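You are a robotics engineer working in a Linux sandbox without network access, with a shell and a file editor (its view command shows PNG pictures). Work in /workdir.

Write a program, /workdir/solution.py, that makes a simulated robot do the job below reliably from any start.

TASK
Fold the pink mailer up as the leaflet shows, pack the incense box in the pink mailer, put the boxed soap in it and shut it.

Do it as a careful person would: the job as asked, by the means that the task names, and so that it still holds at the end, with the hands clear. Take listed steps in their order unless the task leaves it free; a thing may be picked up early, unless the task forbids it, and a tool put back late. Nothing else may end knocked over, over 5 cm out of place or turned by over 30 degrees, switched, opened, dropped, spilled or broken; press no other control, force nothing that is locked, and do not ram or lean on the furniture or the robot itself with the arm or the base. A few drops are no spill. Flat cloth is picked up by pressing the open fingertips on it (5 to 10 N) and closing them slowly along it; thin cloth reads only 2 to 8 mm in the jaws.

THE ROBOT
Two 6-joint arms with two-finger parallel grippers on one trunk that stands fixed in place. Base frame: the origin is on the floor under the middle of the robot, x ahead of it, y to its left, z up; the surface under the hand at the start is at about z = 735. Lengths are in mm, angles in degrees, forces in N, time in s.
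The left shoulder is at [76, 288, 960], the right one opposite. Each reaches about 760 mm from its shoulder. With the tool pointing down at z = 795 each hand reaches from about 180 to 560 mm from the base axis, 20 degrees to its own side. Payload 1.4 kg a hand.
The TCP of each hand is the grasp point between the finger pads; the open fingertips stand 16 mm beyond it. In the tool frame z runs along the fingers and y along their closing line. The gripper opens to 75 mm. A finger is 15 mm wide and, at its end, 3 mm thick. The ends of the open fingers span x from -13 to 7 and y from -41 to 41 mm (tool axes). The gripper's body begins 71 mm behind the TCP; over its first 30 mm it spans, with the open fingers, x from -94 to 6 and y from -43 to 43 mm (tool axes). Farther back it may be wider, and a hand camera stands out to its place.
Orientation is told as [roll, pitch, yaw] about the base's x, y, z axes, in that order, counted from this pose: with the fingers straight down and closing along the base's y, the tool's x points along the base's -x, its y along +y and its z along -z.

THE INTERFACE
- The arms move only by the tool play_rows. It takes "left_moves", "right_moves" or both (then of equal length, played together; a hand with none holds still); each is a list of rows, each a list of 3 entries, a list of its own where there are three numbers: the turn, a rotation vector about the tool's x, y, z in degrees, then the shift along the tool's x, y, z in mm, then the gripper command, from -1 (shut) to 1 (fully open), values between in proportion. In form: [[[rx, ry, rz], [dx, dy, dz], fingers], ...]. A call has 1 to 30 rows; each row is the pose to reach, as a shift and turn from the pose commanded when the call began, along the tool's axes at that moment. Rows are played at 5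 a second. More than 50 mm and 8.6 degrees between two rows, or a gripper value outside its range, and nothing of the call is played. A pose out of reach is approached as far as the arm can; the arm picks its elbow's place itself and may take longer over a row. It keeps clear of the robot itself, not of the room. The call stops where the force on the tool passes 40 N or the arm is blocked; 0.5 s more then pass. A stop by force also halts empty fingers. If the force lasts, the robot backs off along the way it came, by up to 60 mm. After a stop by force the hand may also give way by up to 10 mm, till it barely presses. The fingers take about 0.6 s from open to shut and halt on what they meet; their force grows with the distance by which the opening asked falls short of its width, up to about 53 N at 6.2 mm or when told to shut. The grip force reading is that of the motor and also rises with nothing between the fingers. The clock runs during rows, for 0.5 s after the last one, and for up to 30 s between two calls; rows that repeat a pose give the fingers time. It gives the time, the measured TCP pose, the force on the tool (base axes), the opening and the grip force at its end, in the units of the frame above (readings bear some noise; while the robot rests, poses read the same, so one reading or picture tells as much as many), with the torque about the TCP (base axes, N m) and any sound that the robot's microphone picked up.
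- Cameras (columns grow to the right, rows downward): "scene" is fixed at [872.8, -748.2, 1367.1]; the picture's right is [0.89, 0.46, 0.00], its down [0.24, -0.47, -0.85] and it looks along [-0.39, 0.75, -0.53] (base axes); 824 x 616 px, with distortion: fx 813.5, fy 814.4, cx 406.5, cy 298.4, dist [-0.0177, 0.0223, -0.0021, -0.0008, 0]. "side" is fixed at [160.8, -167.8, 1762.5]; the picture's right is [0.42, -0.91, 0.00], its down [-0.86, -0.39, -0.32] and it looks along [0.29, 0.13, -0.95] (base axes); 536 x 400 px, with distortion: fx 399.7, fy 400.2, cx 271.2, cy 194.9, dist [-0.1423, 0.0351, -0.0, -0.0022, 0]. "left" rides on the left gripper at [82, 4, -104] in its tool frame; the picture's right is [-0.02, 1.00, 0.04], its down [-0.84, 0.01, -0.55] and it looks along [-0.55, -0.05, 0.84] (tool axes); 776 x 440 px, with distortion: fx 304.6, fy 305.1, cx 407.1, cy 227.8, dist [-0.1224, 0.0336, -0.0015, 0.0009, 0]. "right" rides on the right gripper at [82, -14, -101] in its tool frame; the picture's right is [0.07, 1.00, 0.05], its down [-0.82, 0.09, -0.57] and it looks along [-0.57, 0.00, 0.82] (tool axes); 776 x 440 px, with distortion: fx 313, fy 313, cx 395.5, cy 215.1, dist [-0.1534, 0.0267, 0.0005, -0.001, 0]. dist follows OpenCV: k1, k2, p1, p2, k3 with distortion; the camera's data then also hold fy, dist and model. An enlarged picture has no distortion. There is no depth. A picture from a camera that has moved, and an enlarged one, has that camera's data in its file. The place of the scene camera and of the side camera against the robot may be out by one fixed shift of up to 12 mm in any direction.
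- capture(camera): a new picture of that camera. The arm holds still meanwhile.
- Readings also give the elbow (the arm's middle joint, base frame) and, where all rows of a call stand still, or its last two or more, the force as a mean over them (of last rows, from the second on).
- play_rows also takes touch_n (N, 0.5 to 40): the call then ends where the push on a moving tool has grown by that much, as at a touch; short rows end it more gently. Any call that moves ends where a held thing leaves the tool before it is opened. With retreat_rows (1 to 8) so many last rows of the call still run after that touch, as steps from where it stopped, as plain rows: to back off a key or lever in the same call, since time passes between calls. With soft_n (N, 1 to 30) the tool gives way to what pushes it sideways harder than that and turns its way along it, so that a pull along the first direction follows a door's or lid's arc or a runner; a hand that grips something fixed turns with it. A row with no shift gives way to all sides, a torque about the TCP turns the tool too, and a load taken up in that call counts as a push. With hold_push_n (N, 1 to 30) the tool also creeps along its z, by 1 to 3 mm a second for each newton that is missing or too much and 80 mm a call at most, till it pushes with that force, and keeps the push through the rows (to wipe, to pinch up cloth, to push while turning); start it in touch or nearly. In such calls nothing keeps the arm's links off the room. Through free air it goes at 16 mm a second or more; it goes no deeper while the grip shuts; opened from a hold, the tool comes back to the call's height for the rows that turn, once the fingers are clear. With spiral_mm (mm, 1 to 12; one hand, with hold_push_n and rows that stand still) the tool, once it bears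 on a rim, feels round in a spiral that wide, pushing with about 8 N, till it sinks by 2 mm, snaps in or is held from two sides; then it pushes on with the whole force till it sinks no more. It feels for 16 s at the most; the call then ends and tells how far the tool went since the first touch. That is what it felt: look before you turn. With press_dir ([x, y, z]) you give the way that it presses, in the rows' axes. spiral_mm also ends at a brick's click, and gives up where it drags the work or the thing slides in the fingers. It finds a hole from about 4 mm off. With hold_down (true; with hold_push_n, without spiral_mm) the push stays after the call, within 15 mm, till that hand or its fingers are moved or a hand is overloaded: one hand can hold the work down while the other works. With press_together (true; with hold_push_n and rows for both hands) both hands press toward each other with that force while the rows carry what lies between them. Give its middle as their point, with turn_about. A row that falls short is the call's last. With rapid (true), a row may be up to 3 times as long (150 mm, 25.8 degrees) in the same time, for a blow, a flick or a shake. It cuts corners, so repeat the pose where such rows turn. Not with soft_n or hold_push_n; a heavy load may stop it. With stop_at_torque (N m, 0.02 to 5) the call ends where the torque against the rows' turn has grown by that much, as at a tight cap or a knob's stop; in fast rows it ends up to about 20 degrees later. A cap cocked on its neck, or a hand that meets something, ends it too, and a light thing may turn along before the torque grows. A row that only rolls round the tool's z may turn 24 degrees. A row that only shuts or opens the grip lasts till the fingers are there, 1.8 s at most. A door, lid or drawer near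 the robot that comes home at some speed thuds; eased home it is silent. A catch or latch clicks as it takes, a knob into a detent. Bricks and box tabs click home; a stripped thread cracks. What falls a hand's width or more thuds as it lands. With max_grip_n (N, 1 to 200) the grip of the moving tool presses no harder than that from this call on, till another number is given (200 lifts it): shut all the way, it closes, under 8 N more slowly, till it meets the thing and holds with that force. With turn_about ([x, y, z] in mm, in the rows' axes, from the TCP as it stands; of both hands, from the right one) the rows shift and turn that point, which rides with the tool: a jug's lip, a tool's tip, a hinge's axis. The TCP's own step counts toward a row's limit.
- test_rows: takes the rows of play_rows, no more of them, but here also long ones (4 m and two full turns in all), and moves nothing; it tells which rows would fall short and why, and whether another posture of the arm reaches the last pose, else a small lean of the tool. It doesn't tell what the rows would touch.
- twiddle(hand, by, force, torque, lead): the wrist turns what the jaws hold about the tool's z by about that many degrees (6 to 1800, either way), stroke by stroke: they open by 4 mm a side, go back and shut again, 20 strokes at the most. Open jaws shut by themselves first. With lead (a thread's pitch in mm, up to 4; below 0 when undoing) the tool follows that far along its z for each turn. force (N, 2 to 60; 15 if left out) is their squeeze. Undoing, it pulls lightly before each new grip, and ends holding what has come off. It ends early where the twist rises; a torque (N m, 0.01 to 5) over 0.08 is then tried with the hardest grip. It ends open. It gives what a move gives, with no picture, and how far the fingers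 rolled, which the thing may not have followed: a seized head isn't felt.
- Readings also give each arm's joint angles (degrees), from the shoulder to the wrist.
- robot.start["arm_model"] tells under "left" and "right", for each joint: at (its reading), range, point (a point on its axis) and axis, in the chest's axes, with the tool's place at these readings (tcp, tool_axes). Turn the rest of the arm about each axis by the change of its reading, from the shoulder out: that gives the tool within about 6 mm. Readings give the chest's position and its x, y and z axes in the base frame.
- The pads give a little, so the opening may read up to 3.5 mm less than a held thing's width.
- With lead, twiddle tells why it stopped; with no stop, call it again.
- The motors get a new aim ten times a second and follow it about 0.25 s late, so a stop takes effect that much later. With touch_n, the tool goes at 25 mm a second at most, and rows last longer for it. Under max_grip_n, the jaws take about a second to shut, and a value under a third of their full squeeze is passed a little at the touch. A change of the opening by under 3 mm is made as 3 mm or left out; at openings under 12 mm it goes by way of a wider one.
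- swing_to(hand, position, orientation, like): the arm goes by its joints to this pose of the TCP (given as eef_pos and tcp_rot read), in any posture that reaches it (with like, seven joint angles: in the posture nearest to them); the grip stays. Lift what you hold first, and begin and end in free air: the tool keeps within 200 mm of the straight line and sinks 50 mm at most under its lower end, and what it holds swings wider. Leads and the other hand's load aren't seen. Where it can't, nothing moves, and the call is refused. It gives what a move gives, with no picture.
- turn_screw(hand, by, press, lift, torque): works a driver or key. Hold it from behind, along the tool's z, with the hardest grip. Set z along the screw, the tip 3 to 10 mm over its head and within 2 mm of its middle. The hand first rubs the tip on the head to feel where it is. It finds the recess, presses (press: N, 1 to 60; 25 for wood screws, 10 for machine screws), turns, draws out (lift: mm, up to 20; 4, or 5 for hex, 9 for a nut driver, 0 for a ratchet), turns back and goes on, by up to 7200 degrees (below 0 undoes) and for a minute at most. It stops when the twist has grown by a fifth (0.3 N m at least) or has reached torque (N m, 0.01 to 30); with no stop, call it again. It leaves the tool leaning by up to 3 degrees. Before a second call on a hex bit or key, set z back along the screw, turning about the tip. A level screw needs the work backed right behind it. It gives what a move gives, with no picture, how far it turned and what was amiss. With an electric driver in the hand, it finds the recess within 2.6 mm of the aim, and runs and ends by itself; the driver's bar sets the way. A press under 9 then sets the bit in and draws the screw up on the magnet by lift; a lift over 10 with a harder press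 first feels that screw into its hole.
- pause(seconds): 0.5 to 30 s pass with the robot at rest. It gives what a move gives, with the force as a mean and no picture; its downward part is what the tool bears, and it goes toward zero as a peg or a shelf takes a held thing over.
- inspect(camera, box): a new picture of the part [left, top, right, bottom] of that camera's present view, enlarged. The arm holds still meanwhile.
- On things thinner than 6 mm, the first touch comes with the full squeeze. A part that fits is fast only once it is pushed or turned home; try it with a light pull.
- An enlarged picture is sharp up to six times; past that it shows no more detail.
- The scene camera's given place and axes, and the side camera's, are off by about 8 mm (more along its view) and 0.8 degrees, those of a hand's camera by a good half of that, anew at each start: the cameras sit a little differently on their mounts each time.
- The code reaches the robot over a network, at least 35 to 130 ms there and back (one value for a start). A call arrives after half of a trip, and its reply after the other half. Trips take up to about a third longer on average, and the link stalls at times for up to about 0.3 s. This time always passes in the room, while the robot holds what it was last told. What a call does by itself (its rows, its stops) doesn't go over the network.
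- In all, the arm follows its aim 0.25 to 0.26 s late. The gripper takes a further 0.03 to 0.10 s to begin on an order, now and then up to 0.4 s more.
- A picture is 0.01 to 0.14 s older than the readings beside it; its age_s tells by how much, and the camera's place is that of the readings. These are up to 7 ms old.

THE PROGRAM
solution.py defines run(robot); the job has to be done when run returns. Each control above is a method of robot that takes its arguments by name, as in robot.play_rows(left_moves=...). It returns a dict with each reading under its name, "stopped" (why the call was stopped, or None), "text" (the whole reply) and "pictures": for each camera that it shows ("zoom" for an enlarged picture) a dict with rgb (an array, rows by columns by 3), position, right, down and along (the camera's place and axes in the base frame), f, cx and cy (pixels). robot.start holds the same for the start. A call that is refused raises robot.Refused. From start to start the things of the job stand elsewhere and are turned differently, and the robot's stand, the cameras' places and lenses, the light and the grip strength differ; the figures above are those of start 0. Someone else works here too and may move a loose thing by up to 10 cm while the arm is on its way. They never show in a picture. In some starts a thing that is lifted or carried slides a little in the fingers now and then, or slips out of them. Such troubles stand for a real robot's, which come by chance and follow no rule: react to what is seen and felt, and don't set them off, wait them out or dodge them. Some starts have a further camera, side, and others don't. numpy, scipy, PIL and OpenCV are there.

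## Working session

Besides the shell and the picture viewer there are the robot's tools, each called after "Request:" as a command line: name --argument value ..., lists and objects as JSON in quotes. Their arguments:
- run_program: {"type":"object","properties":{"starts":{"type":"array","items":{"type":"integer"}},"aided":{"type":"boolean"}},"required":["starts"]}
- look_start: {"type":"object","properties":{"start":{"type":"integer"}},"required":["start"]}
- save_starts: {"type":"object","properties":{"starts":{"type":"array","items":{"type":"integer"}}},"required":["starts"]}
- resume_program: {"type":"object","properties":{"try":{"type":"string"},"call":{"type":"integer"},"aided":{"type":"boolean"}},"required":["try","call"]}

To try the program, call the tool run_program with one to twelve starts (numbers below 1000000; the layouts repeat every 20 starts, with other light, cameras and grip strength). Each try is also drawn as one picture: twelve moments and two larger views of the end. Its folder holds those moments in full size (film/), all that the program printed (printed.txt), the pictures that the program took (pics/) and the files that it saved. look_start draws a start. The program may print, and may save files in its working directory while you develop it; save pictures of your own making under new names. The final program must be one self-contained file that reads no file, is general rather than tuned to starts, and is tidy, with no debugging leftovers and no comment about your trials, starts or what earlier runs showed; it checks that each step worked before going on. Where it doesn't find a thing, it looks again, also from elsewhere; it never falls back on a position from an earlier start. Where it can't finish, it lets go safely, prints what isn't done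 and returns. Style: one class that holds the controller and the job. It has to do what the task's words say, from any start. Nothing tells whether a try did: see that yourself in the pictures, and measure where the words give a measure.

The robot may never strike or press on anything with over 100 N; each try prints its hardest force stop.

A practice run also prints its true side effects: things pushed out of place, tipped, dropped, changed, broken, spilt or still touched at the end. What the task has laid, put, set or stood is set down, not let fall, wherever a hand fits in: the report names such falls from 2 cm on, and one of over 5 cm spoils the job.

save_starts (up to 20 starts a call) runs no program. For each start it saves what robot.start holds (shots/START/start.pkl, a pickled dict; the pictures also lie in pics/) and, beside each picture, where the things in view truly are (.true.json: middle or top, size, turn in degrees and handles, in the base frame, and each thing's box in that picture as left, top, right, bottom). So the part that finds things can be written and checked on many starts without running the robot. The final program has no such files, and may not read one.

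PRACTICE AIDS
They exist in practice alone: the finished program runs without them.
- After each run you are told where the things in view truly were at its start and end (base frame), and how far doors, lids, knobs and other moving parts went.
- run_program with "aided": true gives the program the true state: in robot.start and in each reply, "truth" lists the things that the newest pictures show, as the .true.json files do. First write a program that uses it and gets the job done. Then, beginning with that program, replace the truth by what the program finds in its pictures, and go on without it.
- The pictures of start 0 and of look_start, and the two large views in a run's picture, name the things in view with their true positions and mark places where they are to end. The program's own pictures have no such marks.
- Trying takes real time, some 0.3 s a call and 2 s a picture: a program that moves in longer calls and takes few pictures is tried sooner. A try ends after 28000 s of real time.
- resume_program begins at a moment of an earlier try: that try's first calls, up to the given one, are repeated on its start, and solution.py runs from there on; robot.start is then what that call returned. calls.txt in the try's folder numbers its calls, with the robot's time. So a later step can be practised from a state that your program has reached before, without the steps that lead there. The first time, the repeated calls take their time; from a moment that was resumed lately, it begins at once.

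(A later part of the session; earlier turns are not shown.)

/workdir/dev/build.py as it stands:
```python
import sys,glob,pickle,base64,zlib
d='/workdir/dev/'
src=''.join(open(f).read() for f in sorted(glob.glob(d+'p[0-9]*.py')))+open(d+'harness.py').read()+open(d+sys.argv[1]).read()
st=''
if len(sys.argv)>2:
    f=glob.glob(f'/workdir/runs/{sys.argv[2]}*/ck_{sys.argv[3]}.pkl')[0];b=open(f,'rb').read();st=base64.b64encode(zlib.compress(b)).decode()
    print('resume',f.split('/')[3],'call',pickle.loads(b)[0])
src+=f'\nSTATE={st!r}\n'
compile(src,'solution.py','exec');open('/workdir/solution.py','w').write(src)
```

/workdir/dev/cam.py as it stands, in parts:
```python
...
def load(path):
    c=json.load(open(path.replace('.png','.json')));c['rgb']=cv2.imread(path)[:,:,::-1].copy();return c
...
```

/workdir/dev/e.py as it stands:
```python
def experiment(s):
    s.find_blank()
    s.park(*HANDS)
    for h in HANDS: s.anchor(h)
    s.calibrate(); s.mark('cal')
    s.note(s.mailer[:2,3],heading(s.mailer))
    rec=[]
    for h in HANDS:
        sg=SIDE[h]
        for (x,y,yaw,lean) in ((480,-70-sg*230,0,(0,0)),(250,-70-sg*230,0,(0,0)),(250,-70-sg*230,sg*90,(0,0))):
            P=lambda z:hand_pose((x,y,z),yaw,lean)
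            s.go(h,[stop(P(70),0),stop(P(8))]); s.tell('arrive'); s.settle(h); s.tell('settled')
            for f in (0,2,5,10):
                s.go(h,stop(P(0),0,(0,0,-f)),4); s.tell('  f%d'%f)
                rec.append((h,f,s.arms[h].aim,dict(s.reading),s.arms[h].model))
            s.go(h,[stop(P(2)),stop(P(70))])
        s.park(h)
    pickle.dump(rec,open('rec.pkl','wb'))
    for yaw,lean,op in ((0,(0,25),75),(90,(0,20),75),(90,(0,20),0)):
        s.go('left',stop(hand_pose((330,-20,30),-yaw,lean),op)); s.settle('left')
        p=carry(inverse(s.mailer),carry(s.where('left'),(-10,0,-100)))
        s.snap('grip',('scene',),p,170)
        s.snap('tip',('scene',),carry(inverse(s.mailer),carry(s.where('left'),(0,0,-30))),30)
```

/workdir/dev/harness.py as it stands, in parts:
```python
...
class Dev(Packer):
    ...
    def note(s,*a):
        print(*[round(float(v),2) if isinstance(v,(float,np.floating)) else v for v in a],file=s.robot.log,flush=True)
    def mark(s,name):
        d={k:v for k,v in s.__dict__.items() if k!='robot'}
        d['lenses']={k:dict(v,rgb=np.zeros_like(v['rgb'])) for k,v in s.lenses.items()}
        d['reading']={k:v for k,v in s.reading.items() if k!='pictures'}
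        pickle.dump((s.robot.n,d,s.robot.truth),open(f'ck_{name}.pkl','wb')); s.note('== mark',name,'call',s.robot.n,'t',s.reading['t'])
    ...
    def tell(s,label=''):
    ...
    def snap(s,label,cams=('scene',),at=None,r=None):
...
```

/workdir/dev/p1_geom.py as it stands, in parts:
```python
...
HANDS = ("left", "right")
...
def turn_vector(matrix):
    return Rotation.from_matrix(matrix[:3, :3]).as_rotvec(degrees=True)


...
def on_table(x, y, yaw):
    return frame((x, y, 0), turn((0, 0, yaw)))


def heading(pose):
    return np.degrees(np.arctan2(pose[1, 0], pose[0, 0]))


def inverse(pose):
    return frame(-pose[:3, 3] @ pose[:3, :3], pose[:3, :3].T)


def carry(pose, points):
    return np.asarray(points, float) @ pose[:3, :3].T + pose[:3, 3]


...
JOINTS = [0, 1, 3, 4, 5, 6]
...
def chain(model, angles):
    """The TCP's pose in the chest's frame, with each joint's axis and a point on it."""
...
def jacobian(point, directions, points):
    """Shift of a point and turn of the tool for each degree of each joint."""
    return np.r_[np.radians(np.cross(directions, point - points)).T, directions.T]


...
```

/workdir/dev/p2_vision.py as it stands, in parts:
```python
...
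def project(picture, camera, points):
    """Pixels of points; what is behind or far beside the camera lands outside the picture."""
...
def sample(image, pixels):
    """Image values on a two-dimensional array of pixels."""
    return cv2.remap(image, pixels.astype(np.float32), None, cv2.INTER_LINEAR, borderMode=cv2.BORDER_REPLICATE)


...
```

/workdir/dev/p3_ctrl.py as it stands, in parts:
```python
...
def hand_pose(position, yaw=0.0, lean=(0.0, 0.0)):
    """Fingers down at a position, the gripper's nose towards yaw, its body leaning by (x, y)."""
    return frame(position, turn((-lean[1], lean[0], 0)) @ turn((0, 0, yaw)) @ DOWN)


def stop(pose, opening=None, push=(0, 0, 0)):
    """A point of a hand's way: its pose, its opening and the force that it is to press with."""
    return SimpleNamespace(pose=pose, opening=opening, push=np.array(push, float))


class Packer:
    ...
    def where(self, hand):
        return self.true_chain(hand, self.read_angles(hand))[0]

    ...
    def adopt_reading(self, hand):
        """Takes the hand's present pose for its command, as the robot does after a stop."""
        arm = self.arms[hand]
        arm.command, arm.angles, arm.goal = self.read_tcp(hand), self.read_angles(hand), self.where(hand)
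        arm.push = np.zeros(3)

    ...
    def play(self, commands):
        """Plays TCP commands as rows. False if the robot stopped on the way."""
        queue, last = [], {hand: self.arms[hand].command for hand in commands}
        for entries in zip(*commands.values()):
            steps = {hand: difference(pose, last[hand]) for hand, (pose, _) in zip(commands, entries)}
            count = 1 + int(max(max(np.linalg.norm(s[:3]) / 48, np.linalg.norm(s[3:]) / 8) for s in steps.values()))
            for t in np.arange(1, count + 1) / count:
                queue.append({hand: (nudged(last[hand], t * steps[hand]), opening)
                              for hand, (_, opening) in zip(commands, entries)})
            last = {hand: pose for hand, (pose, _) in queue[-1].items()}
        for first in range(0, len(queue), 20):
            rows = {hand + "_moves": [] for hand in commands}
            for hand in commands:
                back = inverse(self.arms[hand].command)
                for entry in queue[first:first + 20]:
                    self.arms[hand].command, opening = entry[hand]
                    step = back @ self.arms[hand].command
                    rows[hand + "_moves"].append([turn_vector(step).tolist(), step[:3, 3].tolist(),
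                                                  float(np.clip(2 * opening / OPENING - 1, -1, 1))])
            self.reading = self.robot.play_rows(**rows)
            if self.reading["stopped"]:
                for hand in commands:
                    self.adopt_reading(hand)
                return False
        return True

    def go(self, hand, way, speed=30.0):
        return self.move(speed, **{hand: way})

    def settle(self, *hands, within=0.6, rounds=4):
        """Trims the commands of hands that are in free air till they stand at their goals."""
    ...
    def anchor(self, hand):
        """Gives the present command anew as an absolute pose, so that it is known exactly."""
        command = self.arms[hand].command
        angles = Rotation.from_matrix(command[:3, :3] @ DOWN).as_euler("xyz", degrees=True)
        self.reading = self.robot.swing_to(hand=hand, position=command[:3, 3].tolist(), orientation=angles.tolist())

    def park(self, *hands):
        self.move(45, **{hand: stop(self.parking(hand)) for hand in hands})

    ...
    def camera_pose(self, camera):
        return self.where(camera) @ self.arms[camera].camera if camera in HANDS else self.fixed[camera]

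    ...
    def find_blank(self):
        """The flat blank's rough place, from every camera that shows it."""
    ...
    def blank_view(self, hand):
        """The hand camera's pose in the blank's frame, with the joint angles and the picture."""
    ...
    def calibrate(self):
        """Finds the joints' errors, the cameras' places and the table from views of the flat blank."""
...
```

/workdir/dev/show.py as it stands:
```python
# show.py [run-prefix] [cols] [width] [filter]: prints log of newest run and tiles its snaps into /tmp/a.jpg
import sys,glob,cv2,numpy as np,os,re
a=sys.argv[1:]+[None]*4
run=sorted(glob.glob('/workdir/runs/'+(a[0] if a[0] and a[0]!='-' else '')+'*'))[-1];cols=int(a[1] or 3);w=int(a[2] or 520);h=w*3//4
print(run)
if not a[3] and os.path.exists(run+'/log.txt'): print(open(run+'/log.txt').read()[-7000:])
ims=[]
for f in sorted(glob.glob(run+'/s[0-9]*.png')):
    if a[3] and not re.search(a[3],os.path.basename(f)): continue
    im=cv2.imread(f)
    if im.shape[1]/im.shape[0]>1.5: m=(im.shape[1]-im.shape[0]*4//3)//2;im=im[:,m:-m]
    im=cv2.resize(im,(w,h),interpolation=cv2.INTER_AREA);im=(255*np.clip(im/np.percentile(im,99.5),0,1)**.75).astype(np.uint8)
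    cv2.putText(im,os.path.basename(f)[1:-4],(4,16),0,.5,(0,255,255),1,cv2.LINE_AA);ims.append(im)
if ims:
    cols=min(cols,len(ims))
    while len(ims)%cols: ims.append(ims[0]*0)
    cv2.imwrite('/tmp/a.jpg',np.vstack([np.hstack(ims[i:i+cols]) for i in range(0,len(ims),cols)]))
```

Request:
run_program --starts '[5]' --aided true

```text
start 5: the program ran to its end; ended at 159 s after 128 calls; force stops 0; side effects: none; picture: runs/005_start5/film.png
truly, at the start (base frame, mm): pink mailer middle [347.0, -70.0, 733.0], turned -97.0 degrees; incense box middle [369.0, 258.0, 741.0], turned -89.0 degrees; pink mailer inside top [351.0, -71.0, 735.0], turned -97.0 degrees; boxed soap middle [347.0, -376.0, 742.0], turned -104.0 degrees; pink mailer left front ear middle [272.0, 56.0, 733.0], turned to -0.0 degrees (shut 90.0, open 0.0); pink mailer front wall middle [257.0, -60.0, 733.0], turned to 0.0 degrees (shut 90.0, open 0.0); pink mailer left outer wall middle [361.0, 54.0, 733.0], turned to -0.0 degrees (shut 90.0, open 0.0); pink mailer left wall top middle [365.0, 89.0, 733.0], turned to 0.0 degrees (shut 90.0, open 0.0); pink mailer left inner wall middle [369.0, 123.0, 733.0], turned to 0.0 degrees (shut 90.0, open 0.0); pink mailer right front ear middle [245.0, -175.0, 733.0], turned to -0.0 degrees (shut 90.0, open 0.0); pink mailer right outer wall middle [332.0, -194.0, 733.0], turned to -0.0 degrees (shut 90.0, open 0.0); pink mailer right wall top middle [328.0, -229.0, 733.0], turned to 0.0 degrees (shut 90.0, open 0.0); pink mailer right inner wall middle [324.0, -263.0, 733.0], turned to 0.0 degrees (shut 90.0, open 0.0); pink mailer left back ear middle [449.0, 35.0, 733.0], turned to 0.0 degrees (shut 90.0, open 0.0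); pink mailer right back ear middle [422.0, -196.0, 733.0], turned to 0.0 degrees (shut 90.0, open 0.0); pink mailer back wall middle [437.0, -81.0, 733.0], turned to -0.0 degrees (shut 90.0, open 0.0)
truly, at the end (base frame, mm): pink mailer middle [347.0, -70.0, 733.0], turned -97.0 degrees; incense box middle [369.0, 258.0, 741.0], turned -89.0 degrees; pink mailer inside top [351.0, -71.0, 735.0], turned -97.0 degrees; boxed soap middle [347.0, -376.0, 742.0], turned -104.0 degrees; pink mailer left outer wall middle [361.0, 54.0, 733.0], turned to -0.0 degrees (shut 90.0, open 0.0); pink mailer front wall middle [257.0, -60.0, 733.0], turned to 0.0 degrees (shut 90.0, open 0.0); pink mailer left front ear middle [272.0, 56.0, 733.0], turned to -0.0 degrees (shut 90.0, open 0.0); pink mailer left wall top middle [365.0, 89.0, 733.0], turned to 0.0 degrees (shut 90.0, open 0.0); pink mailer back wall middle [437.0, -81.0, 733.0], turned to -0.0 degrees (shut 90.0, open 0.0); pink mailer left back ear middle [449.0, 35.0, 733.0], turned to 0.0 degrees (shut 90.0, open 0.0); pink mailer left inner wall middle [369.0, 123.0, 733.0], turned to 0.0 degrees (shut 90.0, open 0.0); pink mailer right front ear middle [245.0, -175.0, 733.0], turned to -0.0 degrees (shut 90.0, open 0.0); pink mailer right outer wall middle [332.0, -194.0, 733.0], turned to -0.0 degrees (shut 90.0, open 0.0); pink mailer right back ear middle [422.0, -196.0, 733.0], turned to 0.0 degrees (shut 90.0, open 0.0); pink mailer left lid wing middle [538.0, 13.0, 733.0], turned to 0.0 degrees (shut 90.0, open 0.0); pink mailer lid middle [525.0, -91.0, 733.0], turned to -0.0 degrees (shut 90.0, open 0.0)
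truly, parts that move: pink mailer left front ear turns from 90 (shut) to 0 (open) degrees: -0 at the start, -0 to -0 on the way, -0 at the end; pink mailer front wall turns from 90 (shut) to 0 (open) degrees: 0 at the start, 0 to 0 on the way, 0 at the end; pink mailer left outer wall turns from 90 (shut) to 0 (open) degrees: -0 at the start, -0 to -0 on the way, -0 at the end; pink mailer left wall top turns from 90 (shut) to 0 (open) degrees: 0 at the start, 0 to 0 on the way, 0 at the end; pink mailer left inner wall turns from 90 (shut) to 0 (open) degrees: 0 at the start, 0 to 0 on the way, 0 at the end; pink mailer right front ear turns from 90 (shut) to 0 (open) degrees: -0 at the start, -0 to -0 on the way, -0 at the end; pink mailer right outer wall turns from 90 (shut) to 0 (open) degrees: -0 at the start, -0 to -0 on the way, -0 at the end; pink mailer right wall top turns from 90 (shut) to 0 (open) degrees: 0 at the start, 0 to 0 on the way, 0 at the end
```

```bash
cd /workdir; python3 dev/show.py
```

```text
/workdir/runs/005_start5
views [432, 293, 316, 335, 269, 401, 400, 461, 305, 328, 329, 324, 450, 400] {'left': [array([338.8, 196.7]), array([493.3, 179.5])], 'right': [array([310.1, 211.2]), array([455.9, 222.5])]}
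calibration 1.68 [0.13, -0.78, 3.31, 352.73, -71.55, -96.73, -0.31, -0.21, 0.15, -2.52, -0.94, 1.82, 0.1, 0.06, 0.06, 0.17, 0.44, 0.3, -1.05, -3.34, -0.47, -0.1, 0.04, 0.18, 0.11, -0.34, -0.09, -1.94, 0.56, -0.26, 0.1, 0.09, 0.01, 0.1, 0.41, 0.3, -3.29, -0.84, 0.86, 0.05, 0.45, -0.19]
scene 364 [19.4 11.7  0.7  0.   0.3  0. ]
side 532 [ 7.2  1.6 -2.7 -0.1  0.4 -0.2]
== mark cal call 49 t 55.5
[352.7 -71.5] -96.73
arrive [347, -70, 733] y-97 t0 | L -243.0,96.3,10.4 e 1.8,-3.0,2.4 F -1,-3,0 w0.0
settled [347, -70, 733] y-97 t0 | L -244.7,101.0,8.9 e 0.1,1.7,0.9 F -0,-1,-0 w0.0
  f0 [347, -70, 733] y-97 t0 | L -244.7,100.4,0.2 e 0.1,1.1,0.2 F -1,-1,1 w0.0
  f2 [347, -70, 733] y-97 t0 | L -244.7,97.8,-4.9 e 0.1,-1.5,-4.9 F -2,-3,1 w0.0
  f5 [347, -70, 733] y-97 t0 | L -245.1,98.3,-5.0 e -0.2,-1.0,-5.0 F -0,-1,3 w0.0
  f10 [347, -70, 733] y-97 t0 | L -245.5,98.0,-5.7 e -0.6,-1.3,-5.7 F 0,-2,8 w0.0
arrive [347, -70, 733] y-97 t0 | L -217.9,-127.2,9.0 e -0.0,2.0,1.0 F 1,-1,1 w0.0
settled [347, -70, 733] y-97 t0 | L -218.4,-128.0,8.5 e -0.4,1.2,0.5 F 0,1,-1 w0.0
  f0 [347, -70, 733] y-97 t0 | L -218.8,-129.7,-0.3 e -0.8,-0.6,-0.3 F 0,0,1 w0.0
  f2 [347, -70, 733] y-97 t0 | L -218.6,-129.9,-1.1 e -0.7,-0.8,-1.1 F 1,-0,1 w0.0
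  ! 67 play_rows {'left hand out of reach, approached as far as the arm can': "row 2 (row 2: the arm would meet the robot's body; short by 3.0 mm and 0.0 degrees)"}
  f5 [347, -70, 733] y-97 t0 | L -218.6,-129.9,-1.1 e -0.7,-0.8,-1.1 F -0,0,-0 w0.0
  ! 68 play_rows {'left hand out of reach, approached as far as the arm can': "row 2 (row 2: the arm would meet the robot's body; short by 5.0 mm and 1.0 degrees)"}
  f10 [347, -70, 733] y-97 t0 | L -218.6,-129.9,-1.1 e -0.7,-0.8,-1.1 F 0,-0,1 w0.0
arrive [347, -70, 733] y-97 t0 | L -213.1,-129.4,17.4 e 4.8,-0.2,9.4 F -0,-0,0 w0.0
settled [347, -70, 733] y-97 t0 | L -215.8,-127.6,7.9 e 2.1,1.5,-0.1 F 0,0,0 w0.0
  f0 [347, -70, 733] y-97 t0 | L -216.7,-129.6,-0.5 e 1.2,-0.4,-0.5 F 0,1,0 w0.0
  f2 [347, -70, 733] y-97 t0 | L -217.8,-131.8,-2.3 e 0.1,-2.7,-2.3 F -1,-1,-0 w0.0
  f5 [347, -70, 733] y-97 t0 | L -216.8,-132.3,-4.1 e 1.1,-3.2,-4.1 F -0,-0,3 w0.0
  f10 [347, -70, 733] y-97 t0 | L -216.1,-132.4,-4.0 e 1.8,-3.3,-4.0 F -1,0,7 w0.0
arrive [347, -70, 733] y-97 t0 | R 211.2,153.1,6.1 e -0.8,-0.1,-1.9 F 0,-1,2 w0.0
settled [347, -70, 733] y-97 t0 | R 212.0,153.1,7.6 e -0.0,-0.1,-0.4 F 0,1,0 w0.0
  f0 [347, -70, 733] y-97 t0 | R 211.2,152.7,1.4 e -0.7,-0.4,1.4 F -0,-0,-0 w0.0
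  f2 [347, -70, 733] y-97 t0 | R 211.7,151.4,-4.5 e -0.3,-1.8,-4.5 F 1,-0,0 w0.0
  f5 [347, -70, 733] y-97 t0 | R 211.9,150.8,-5.4 e -0.1,-2.4,-5.4 F -1,-1,2 w0.0
  f10 [347, -70, 733] y-97 t0 | R 212.2,150.8,-5.9 e 0.2,-2.4,-5.9 F -1,-0,8 w0.0
arrive [347, -70, 733] y-97 t0 | R 237.1,-76.7,8.6 e -1.8,-1.5,0.6 F -0,-0,0 w0.0
settled [347, -70, 733] y-97 t0 | R 238.4,-75.8,7.9 e -0.5,-0.5,-0.1 F -1,0,0 w0.0
  f0 [347, -70, 733] y-97 t0 | R 238.9,-76.3,-1.2 e -0.1,-1.0,-1.2 F -1,0,1 w0.0
  f2 [347, -70, 733] y-97 t0 | R 238.9,-76.5,-2.2 e -0.0,-1.2,-2.2 F 0,1,4 w0.0
  f5 [347, -70, 733] y-97 t0 | R 238.9,-76.6,-2.1 e -0.0,-1.3,-2.1 F 0,1,4 w0.0
  ! 97 play_rows {'right hand out of reach, approached as far as the arm can': "row 2 (row 2: the arm would meet the robot's body; short by 4.0 mm and 0.0 degrees)"}
  f10 [347, -70, 733] y-97 t0 | R 238.9,-76.6,-2.1 e -0.0,-1.3,-2.1 F -1,1,2 w0.0
arrive [347, -70, 733] y-97 t0 | R 237.9,-77.7,12.4 e -1.0,-2.4,4.4 F -0,0,0 w0.0
settled [347, -70, 733] y-97 t0 | R 239.1,-75.4,7.5 e 0.2,-0.2,-0.5 F 1,0,0 w0.0
  f0 [347, -70, 733] y-97 t0 | R 239.1,-75.2,1.1 e 0.2,0.0,1.1 F 1,-0,2 w0.0
  f2 [347, -70, 733] y-97 t0 | R 239.0,-77.1,-0.9 e 0.1,-1.8,-0.9 F 0,1,1 w0.0
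  f5 [347, -70, 733] y-97 t0 | R 237.9,-81.8,-2.7 e -1.1,-6.5,-2.7 F 1,-1,0 w0.0
  f10 [347, -70, 733] y-97 t0 | R 237.5,-82.7,-4.1 e -1.4,-7.5,-4.1 F 0,-1,4 w0.0
grip [347, -70, 733] y-97 t0 | L -48.0,-28.3,29.8 e 0.5,0.3,-0.2 F 1,1,-1 w74.5
tip [347, -70, 733] y-97 t0 | L -48.0,-28.3,29.8 e 0.5,0.3,-0.2 F 1,1,-1 w74.5
grip [347, -70, 733] y-97 t0 | L -48.8,-28.6,29.0 e -0.3,0.0,-1.0 F -1,-1,-0 w74.5
tip [347, -70, 733] y-97 t0 | L -48.8,-28.6,29.0 e -0.3,0.0,-1.0 F -1,-1,-0 w74.5
grip [347, -70, 733] y-97 t0 | L -48.7,-28.5,29.8 e -0.2,0.1,-0.2 F 0,0,0 w0.0
tip [347, -70, 733] y-97 t0 | L -48.7,-28.5,29.8 e -0.2,0.1,-0.2 F 0,0,0 w0.0
real time 173 calls 128
```

View /tmp/a.jpg

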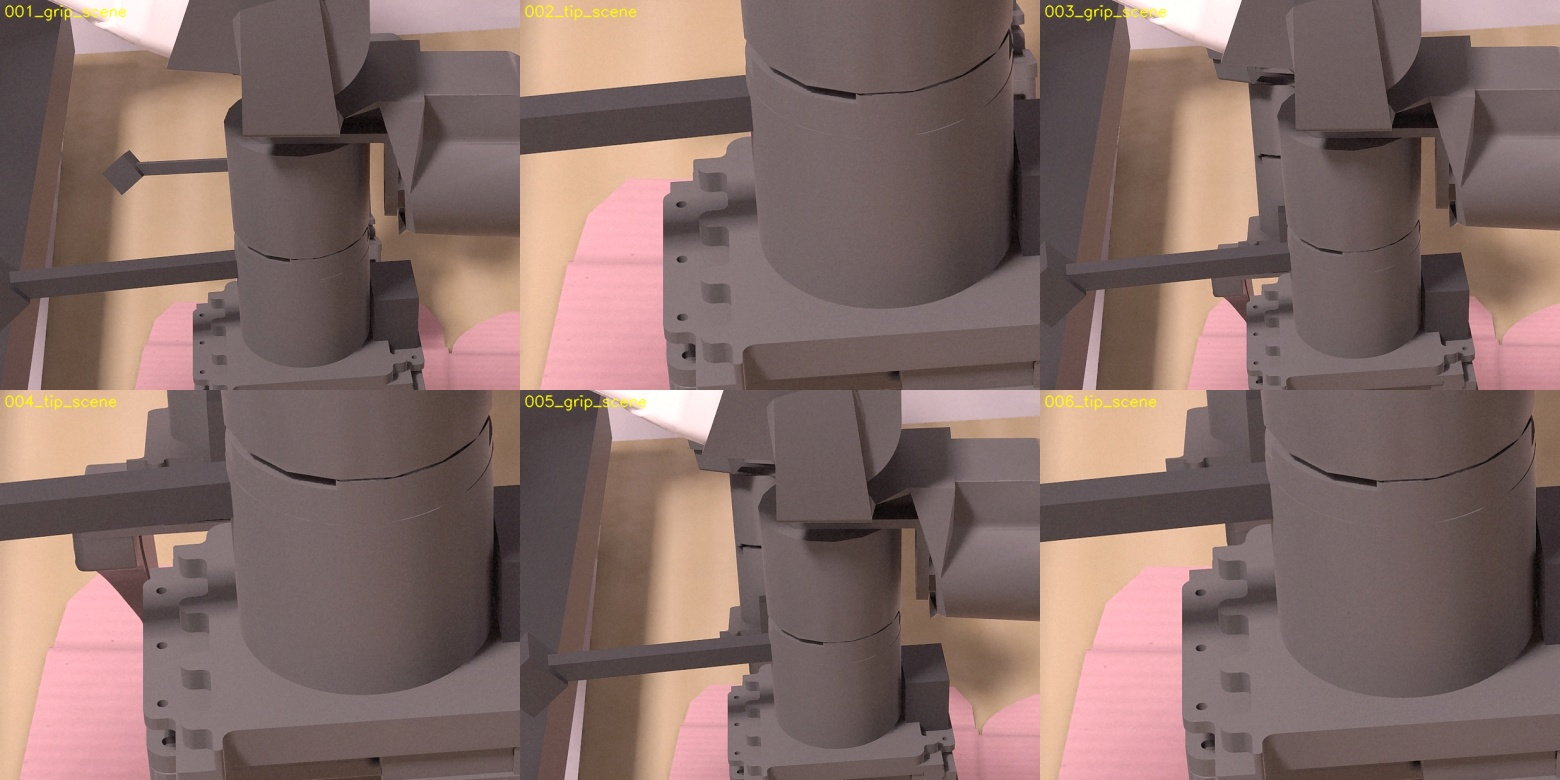

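```bash
cd /workdir
cat > /tmp/t.py <<'E'
exec(open('/workdir/dev/p1_geom.py').read()+open('/workdir/dev/p2_vision.py').read())
import pickle
np.set_printoptions(precision=2,suppress=True,linewidth=200)
rec=pickle.load(open('/workdir/runs/005_start5/rec.pkl','rb'))
X=[];Y=[]
for i,(h,f,aim,r,m) in enumerate(rec):
    if i in (0,1,2,3,4,5,12,13,14,15,16,17,18):
        q=np.array(r[h+'_joint angles'])[JOINTS];t,d,p=chain(m,q);Jm=jacobian(t[:3,3],d,p)
        tau=-(np.degrees(np.array(r[h+'_force'])@Jm[:3])/1000+np.array(r[h+'_wrist_torque'])@Jm[3:])
        X.append(aim-q);Y.append(tau)
        if f>=5: print(h,f,aim-q,tau)
X=np.array(X);Y=np.array(Y)
print([np.degrees(np.polyfit(X[:,j],Y[:,j],1)[0]).round() for j in range(6)])
E
python3 /tmp/t.py
```

```text
left 5 [ 0.03  1.53  0.37 -0.84  0.38 -0.05] [-0.06  1.01  0.23 -0.37  0.04  0.04]
left 10 [ 0.04  2.95  1.06 -2.05  0.64 -0.05] [-0.32  3.1   0.99 -0.78  0.2   0.02]
right 5 [ 0.04  1.05  0.55 -1.   -0.2  -0.03] [-0.27  0.46 -0.07 -0.32  0.08 -0.05]
right 10 [ 0.03  2.49  1.1  -2.06 -0.2  -0.03] [-0.27  3.16  1.26 -0.55  0.13 -0.05]
right 5 [-0.33  0.37  0.71 -1.43 -0.16 -0.17] [ 0.05  0.25  0.06 -0.53 -0.03 -0.01]
[np.float64(-23.0), np.float64(66.0), np.float64(54.0), np.float64(13.0), np.float64(5.0), np.float64(4.0)]
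```

```bash
cd /workdir; python3 - <<'E'
import re
f='/workdir/dev/p3_ctrl.py';t=open(f).read()
t=t.replace('''            if self.reading["stopped"]:
                for hand in commands:
                    self.adopt_reading(hand)
                return False
''','''            if self.reading["stopped"] or any("out of reach" in key for key in self.reading):
                for hand in commands:
                    self.adopt_reading(hand)
                return False
''');open(f,'w').write(t)
E
cat > dev/e.py <<'E'
def experiment(s):
    s.go('right',stop(hand_pose((480,-520,120))))
    for yaw,lean,op in ((0,(0,25),75),(-70,(0,25),75),(-70,(0,25),0)):
        s.go('left',stop(hand_pose((400,60,30),-yaw,lean),op)); s.settle('left')
        p=carry(inverse(s.mailer),carry(s.where('left'),(-10,0,-110)))
        s.snap('grip',('scene',),p,170)
        s.snap('tip',('scene',),carry(inverse(s.mailer),carry(s.where('left'),(0,0,-30))),30)
E
python3 dev/build.py e.py 005 cal
```

```text
resume 005_start5 call 49
```

Request:
resume_program --try "005_start5" --call 49 --aided true

```text
start 5: the program ran to its end; ended at 78 s after 21 calls; force stops 0; side effects: none; picture: runs/006_start5/film.png
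truly, at the start (base frame, mm): pink mailer middle [347.0, -70.0, 733.0], turned -97.0 degrees; incense box middle [369.0, 258.0, 741.0], turned -89.0 degrees; pink mailer inside top [351.0, -71.0, 735.0], turned -97.0 degrees; boxed soap middle [347.0, -376.0, 742.0], turned -104.0 degrees; pink mailer left front ear middle [272.0, 56.0, 733.0], turned to -0.0 degrees (shut 90.0, open 0.0); pink mailer front wall middle [257.0, -60.0, 733.0], turned to 0.0 degrees (shut 90.0, open 0.0); pink mailer left outer wall middle [361.0, 54.0, 733.0], turned to -0.0 degrees (shut 90.0, open 0.0); pink mailer left wall top middle [365.0, 89.0, 733.0], turned to 0.0 degrees (shut 90.0, open 0.0); pink mailer left inner wall middle [369.0, 123.0, 733.0], turned to 0.0 degrees (shut 90.0, open 0.0); pink mailer right front ear middle [245.0, -175.0, 733.0], turned to -0.0 degrees (shut 90.0, open 0.0); pink mailer right outer wall middle [332.0, -194.0, 733.0], turned to -0.0 degrees (shut 90.0, open 0.0); pink mailer right wall top middle [328.0, -229.0, 733.0], turned to 0.0 degrees (shut 90.0, open 0.0); pink mailer right inner wall middle [324.0, -263.0, 733.0], turned to 0.0 degrees (shut 90.0, open 0.0); pink mailer left back ear middle [449.0, 35.0, 733.0], turned to 0.0 degrees (shut 90.0, open 0.0); pink mailer right back ear middle [422.0, -196.0, 733.0], turned to 0.0 degrees (shut 90.0, open 0.0); pink mailer back wall middle [437.0, -81.0, 733.0], turned to -0.0 degrees (shut 90.0, open 0.0)
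truly, at the end (base frame, mm): pink mailer middle [347.0, -70.0, 733.0], turned -97.0 degrees; incense box middle [369.0, 258.0, 741.0], turned -89.0 degrees; pink mailer inside top [351.0, -71.0, 735.0], turned -97.0 degrees; boxed soap middle [347.0, -376.0, 742.0], turned -104.0 degrees; pink mailer left wall top middle [365.0, 89.0, 733.0], turned to 0.0 degrees (shut 90.0, open 0.0); pink mailer left outer wall middle [361.0, 54.0, 733.0], turned to -0.0 degrees (shut 90.0, open 0.0); pink mailer left inner wall middle [369.0, 123.0, 733.0], turned to 0.0 degrees (shut 90.0, open 0.0); pink mailer left back ear middle [449.0, 35.0, 733.0], turned to 0.0 degrees (shut 90.0, open 0.0); pink mailer left front ear middle [272.0, 56.0, 733.0], turned to -0.0 degrees (shut 90.0, open 0.0); pink mailer left lid wing middle [538.0, 13.0, 733.0], turned to 0.0 degrees (shut 90.0, open 0.0); pink mailer back wall middle [437.0, -81.0, 733.0], turned to -0.0 degrees (shut 90.0, open 0.0); pink mailer front wall middle [257.0, -60.0, 733.0], turned to 0.0 degrees (shut 90.0, open 0.0); pink mailer lid middle [525.0, -91.0, 733.0], turned to -0.0 degrees (shut 90.0, open 0.0); pink mailer right back ear middle [422.0, -196.0, 733.0], turned to 0.0 degrees (shut 90.0, open 0.0); pink mailer right outer wall middle [332.0, -194.0, 733.0], turned to -0.0 degrees (shut 90.0, open 0.0); pink mailer tuck flap middle [610.0, -101.0, 733.0], turned to -0.0 degrees (shut 90.0, open 0.0)
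truly, parts that move: pink mailer left front ear turns from 90 (shut) to 0 (open) degrees: -0 at the start, -0 to -0 on the way, -0 at the end; pink mailer front wall turns from 90 (shut) to 0 (open) degrees: 0 at the start, 0 to 0 on the way, 0 at the end; pink mailer left outer wall turns from 90 (shut) to 0 (open) degrees: -0 at the start, -0 to -0 on the way, -0 at the end; pink mailer left wall top turns from 90 (shut) to 0 (open) degrees: 0 at the start, 0 to 0 on the way, 0 at the end; pink mailer left inner wall turns from 90 (shut) to 0 (open) degrees: 0 at the start, 0 to 0 on the way, 0 at the end; pink mailer right front ear turns from 90 (shut) to 0 (open) degrees: -0 at the start, -0 to -0 on the way, -0 at the end; pink mailer right outer wall turns from 90 (shut) to 0 (open) degrees: -0 at the start, -0 to -0 on the way, -0 at the end; pink mailer right wall top turns from 90 (shut) to 0 (open) degrees: 0 at the start, 0 to 0 on the way, 0 at the end
```

```bash
cd /workdir; python3 dev/show.py; cat > /tmp/t.py <<'E'
exec(open('/workdir/dev/p1_geom.py').read()+open('/workdir/dev/p2_vision.py').read())
import pickle,glob
run=sorted(glob.glob('/workdir/runs/*'))[-1]
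def view(k,plane,val,a0,a1,z0,z1,S,grid):
    f=glob.glob(run+'/s%03d*.pkl'%k)[0];d=pickle.load(open(f,'rb'));im=cv2.imread(f[:-3]+'png');T=d['hands']['left'][0]
    a,z=np.meshgrid(np.arange(a0,a1,1/S),np.arange(z0,z1,1/S))
    P=np.stack([a,0*a+val,z] if plane=='y' else [0*a+val,a,z],-1)
    o=sample(im,project(d['pic'],d['pose'],carry(T,P)));o=(255*(o/255)**.5).astype(np.uint8)
    for x in range(-200,200,grid):
        if a0<x<a1: o[::4,int((x-a0)*S)]=(0,255,255);cv2.putText(o,str(x),(int((x-a0)*S),10),0,.35,(0,0,0))
    for x in range(-300,200,grid):
        if z0<x<z1: o[int((x-z0)*S),::4]=(0,255,255);cv2.putText(o,str(x),(0,int((x-z0)*S)),0,.35,(0,0,0))
    return o[:500]
cv2.imwrite('/tmp/a.jpg',np.hstack([view(2,'y',37.5,-75,20,-90,10,5,10),view(6,'x',7,-45,45,-90,10,5,10),view(1,'y',0,-130,115,-290,10,1.67,20),view(3,'x',7,-90,90,-290,10,1.67,20)]))
E
python3 /tmp/t.py
```

```text
/workdir/runs/006_start5
grip [347, -70, 733] y-97 t0 | L -136.1,32.9,31.5 e 0.1,1.4,1.5 F -0,-0,-0 w75.1 | R 432.0,181.2,121.8 e 1.6,2.3,1.8 F -1,-0,1 w75.1
tip [347, -70, 733] y-97 t0 | L -136.1,32.9,31.5 e 0.1,1.4,1.5 F -0,-0,-0 w75.1 | R 432.0,181.2,121.8 e 1.6,2.3,1.8 F -1,-0,1 w75.1
grip [347, -70, 733] y-97 t0 | L -136.5,31.4,30.1 e -0.3,-0.1,0.1 F -1,0,-0 w75.1 | R 432.0,181.2,121.8 e 1.6,2.3,1.8 F -1,-0,1 w75.1
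tip [347, -70, 733] y-97 t0 | L -136.5,31.4,30.1 e -0.3,-0.1,0.1 F -1,0,-0 w75.1 | R 432.0,181.2,121.8 e 1.6,2.3,1.8 F -1,-0,1 w75.1
grip [347, -70, 733] y-97 t0 | L -136.5,33.2,31.6 e -0.4,1.7,1.6 F 0,2,-1 w0.0 | R 432.0,181.2,121.8 e 1.6,2.3,1.8 F -0,-1,-0 w75.1
tip [347, -70, 733] y-97 t0 | L -136.5,33.2,31.6 e -0.4,1.7,1.6 F 0,2,-1 w0.0 | R 432.0,181.2,121.8 e 1.6,2.3,1.8 F -0,-1,-0 w75.1
real time 24 calls 70
```

View /tmp/a.jpg

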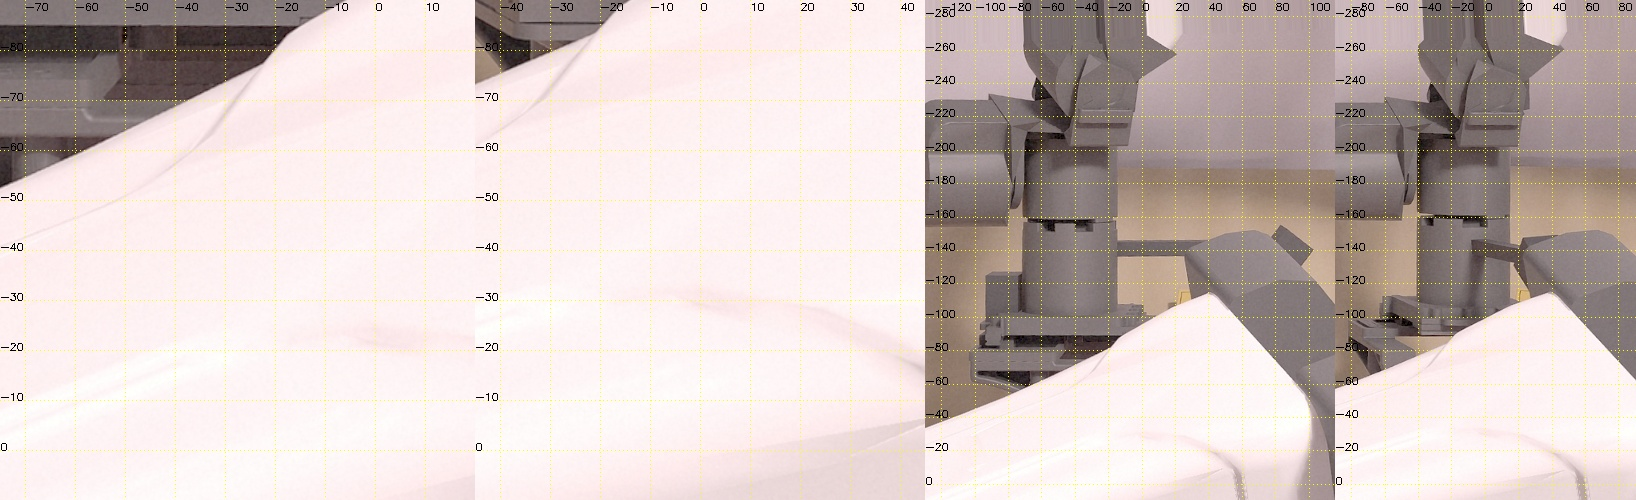

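```bash
cd /workdir; cat > dev/e.py <<'E'
def experiment(s):
    s.find_blank()
    s.park(*HANDS)
    for h in HANDS: s.anchor(h)
    s.calibrate(); s.mark('cal')
    goal=on_table(350,0,-90)
    for i in range(2):
        h='right'
        P=lambda M,z:M@hand_pose((0,25,z),90+20)
        s.go(h,[stop(P(s.mailer,60),75),stop(P(s.mailer,8))]); s.settle(h)
        s.go(h,stop(P(s.mailer,-2),None,(0,0,-6)),5); s.tell('press')
        s.go(h,stop(P(goal,-2),None,(0,0,-6)),6); s.tell('dragged')
        s.go(h,[stop(P(goal,2)),stop(P(goal,120))])
        v=s.blank_view(h); M=s.camera_pose(h)@inverse(v.camera); s.mailer=on_table(*M[:2,3],heading(M)); s.note(v.agreeing,M[:3,3],turn_vector(M)); s.tell('after')
    s.park(h); s.mark('aligned')
    for yaw,op in ((20,75),(-70,75),(-70,0)):
        s.go('left',stop(hand_pose((400,60,30),-yaw+(40 if yaw==20 else 25),(-8,25)),op)); s.settle('left')
        p=carry(inverse(s.mailer),carry(s.where('left'),(-10,0,-110)))
        s.snap('grip',('scene',),p,170)
        s.snap('tip',('scene',),carry(inverse(s.mailer),carry(s.where('left'),(0,0,-30))),30)
E
python3 dev/build.py e.py
```

```text
(no output)
```

Request:
run_program --starts '[14]' --aided true

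```text
start 14: the program ran to its end; ended at 98 s after 87 calls; force stops 0; side effects: none; picture: runs/007_start14/film.png
truly, at the start (base frame, mm): pink mailer middle [419.0, -46.0, 745.0], turned -113.0 degrees; incense box middle [421.0, 310.0, 753.0], turned -90.0 degrees; pink mailer inside top [422.0, -47.0, 747.0], turned -113.0 degrees; boxed soap middle [439.0, -341.0, 754.0], turned -99.0 degrees; pink mailer left front ear middle [383.0, 96.0, 745.0], turned to -0.0 degrees (shut 90.0, open 0.0); pink mailer front wall middle [336.0, -10.0, 745.0], turned to 0.0 degrees (shut 90.0, open 0.0); pink mailer left outer wall middle [468.0, 69.0, 745.0], turned to -0.0 degrees (shut 90.0, open 0.0); pink mailer left wall top middle [482.0, 101.0, 745.0], turned to 0.0 degrees (shut 90.0, open 0.0); pink mailer left inner wall middle [496.0, 133.0, 745.0], turned to 0.0 degrees (shut 90.0, open 0.0); pink mailer right front ear middle [291.0, -117.0, 745.0], turned to -0.0 degrees (shut 90.0, open 0.0); pink mailer left back ear middle [547.0, 26.0, 745.0], turned to 0.0 degrees (shut 90.0, open 0.0); pink mailer back wall middle [502.0, -82.0, 745.0], turned to -0.0 degrees (shut 90.0, open 0.0); pink mailer right outer wall middle [369.0, -160.0, 745.0], turned to -0.0 degrees (shut 90.0, open 0.0); pressing board middle [466.0, 69.0, 638.0], turned -89.0 degrees; pink mailer right wall top middle [355.0, -192.0, 745.0], turned to 0.0 degrees (shut 90.0, open 0.0); pink mailer right back ear middle [454.0, -188.0, 745.0], turned to 0.0 degrees (shut 90.0, open 0.0)
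truly, at the end (base frame, mm): pink mailer middle [374.0, -2.0, 745.0], turned -110.0 degrees; incense box middle [421.0, 310.0, 753.0], turned -90.0 degrees; pink mailer inside top [378.0, -4.0, 747.0], turned -110.0 degrees; boxed soap middle [439.0, -341.0, 754.0], turned -99.0 degrees; pink mailer left outer wall middle [417.0, 115.0, 745.0], turned to 0.0 degrees (shut 90.0, open 0.0); pink mailer left wall top middle [429.0, 148.0, 745.0], turned to 0.0 degrees (shut 90.0, open 0.0); pink mailer left back ear middle [498.0, 76.0, 745.0], turned to 0.0 degrees (shut 90.0, open 0.0); pink mailer left front ear middle [330.0, 138.0, 745.0], turned to 0.0 degrees (shut 90.0, open 0.0); pink mailer left inner wall middle [441.0, 180.0, 745.0], turned to 0.0 degrees (shut 90.0, open 0.0); pink mailer back wall middle [459.0, -33.0, 745.0], turned to -0.0 degrees (shut 90.0, open 0.0); pink mailer front wall middle [289.0, 29.0, 745.0], turned to 0.0 degrees (shut 90.0, open 0.0); pink mailer left lid wing middle [579.0, 35.0, 745.0], turned to 0.0 degrees (shut 90.0, open 0.0); pink mailer lid middle [542.0, -64.0, 745.0], turned to 0.0 degrees (shut 90.0, open 0.0); pink mailer right outer wall middle [331.0, -120.0, 745.0], turned to 0.0 degrees (shut 90.0, open 0.0); pink mailer right back ear middle [418.0, -142.0, 745.0], turned to 0.0 degrees (shut 90.0, open 0.0); pink mailer right front ear middle [250.0, -81.0, 745.0], turned to 0.0 degrees (shut 90.0, open 0.0)
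truly, parts that move: pink mailer left front ear turns from 90 (shut) to 0 (open) degrees: -0 at the start, -0 to -0 on the way, 0 at the end; pink mailer front wall turns from 90 (shut) to 0 (open) degrees: 0 at the start, 0 to 0 on the way, 0 at the end; pink mailer left outer wall turns from 90 (shut) to 0 (open) degrees: -0 at the start, -0 to -0 on the way, 0 at the end; pink mailer left wall top turns from 90 (shut) to 0 (open) degrees: 0 at the start, 0 to 0 on the way, 0 at the end; pink mailer left inner wall turns from 90 (shut) to 0 (open) degrees: 0 at the start, 0 to 0 on the way, 0 at the end; pink mailer right front ear turns from 90 (shut) to 0 (open) degrees: -0 at the start, -0 to -0 on the way, 0 at the end; pink mailer left back ear turns from 90 (shut) to 0 (open) degrees: 0 at the start, 0 to 0 on the way, 0 at the end; pink mailer back wall turns from 90 (shut) to 0 (open) degrees: -0 at the start, -0 to -0 on the way, -0 at the end
```

```bash
cd /workdir; python3 dev/show.py | cut -c1-330; python3 /tmp/t.py
```

```text
/workdir/runs/007_start14
views [443, 257, 243, 335, 271, 388, 317, 436, 308, 240, 294, 258, 381, 386] {'left': [array([309.2, 192.8]), array([449. , 168.1])], 'right': [array([300.8, 226.1]), array([467.8, 232.2])]}
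calibration 1.51 [0.0, -1.11, -6.89, 407.14, -49.3, -113.62, 0.8, 0.06, 0.16, 0.89, 0.83, 2.15, 0.1, 0.06, 0.04, 0.35, 0.43, 0.3, 0.39, -0.28, -8.62, 0.11, -0.41, -0.06, -0.19, 0.15, 0.61, 1.26, 0.37, -1.45, 0.1, 0.05, 0.03, 0.24, 0.41, 0.3, 3.19, 1.58, -7.54, -0.09, -0.06, 0.04]
scene 533 [-23.3  -3.8 -18.1   0.   -0.2  -0. ]
side 554 [ -8.8 -12.   -7.4   0.8   0.4   0.1]
== mark cal call 49 t 52.9
press [419, -46, 745] y-113 t0 | R 3.5,22.2,-2.4 e 3.5,-2.8,-0.4 F 4,-2,8 w75.0
dragged [385, -10, 745] y-111 t0 | R -37.3,-34.4,-0.6 e -5.0,14.8,1.4 F -1,4,6 w74.8
361 [373.6 -12.    0.1] [   0.1   -0.  -111.1]
after [384, -10, 745] y-111 t0 | R -13.4,-2.0,120.6 e -1.6,1.0,0.6 F -4,3,1 w75.0
press [384, -10, 745] y-111 t0 | R 1.3,22.7,-2.0 e 1.3,-2.3,-0.0 F 1,1,10 w75.0
dragged [375, -2, 745] y-110 t0 | R -14.4,9.0,-1.4 e -2.6,11.9,0.6 F 2,2,6 w74.8
349 [361.6  -5.9   0.4] [  -0.4    0.1 -110.2]
after [374, -2, 745] y-110 t0 | R -8.8,12.4,117.4 e 1.3,1.9,-2.6 F 3,-2,-1 w75.0
== mark aligned call 68 t 81.3
grip [374, -2, 745] y-110 t0 | L -75.2,14.1,30.4 e -0.2,0.8,0.4 F 0,-2,-0 w75.0
tip [374, -2, 745] y-110 t0 | L -75.2,14.1,30.4 e -0.2,0.8,0.4 F 0,-2,-0 w75.0
grip [374, -2, 745] y-110 t0 | L -75.6,14.1,30.3 e -0.5,0.7,0.3 F -0,-1,1 w75.0
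tip [374, -2, 745] y-110 t0 | L -75.6,14.1,30.3 e -0.5,0.7,0.3 F -0,-1,1 w75.0
grip [374, -2, 745] y-110 t0 | L -74.7,13.4,29.8 e 0.3,0.1,-0.2 F -1,1,-0 w0.0
tip [374, -2, 745] y-110 t0 | L -74.7,13.4,29.8 e 0.3,0.1,-0.2 F -1,1,-0 w0.0
real time 122 calls 87
```

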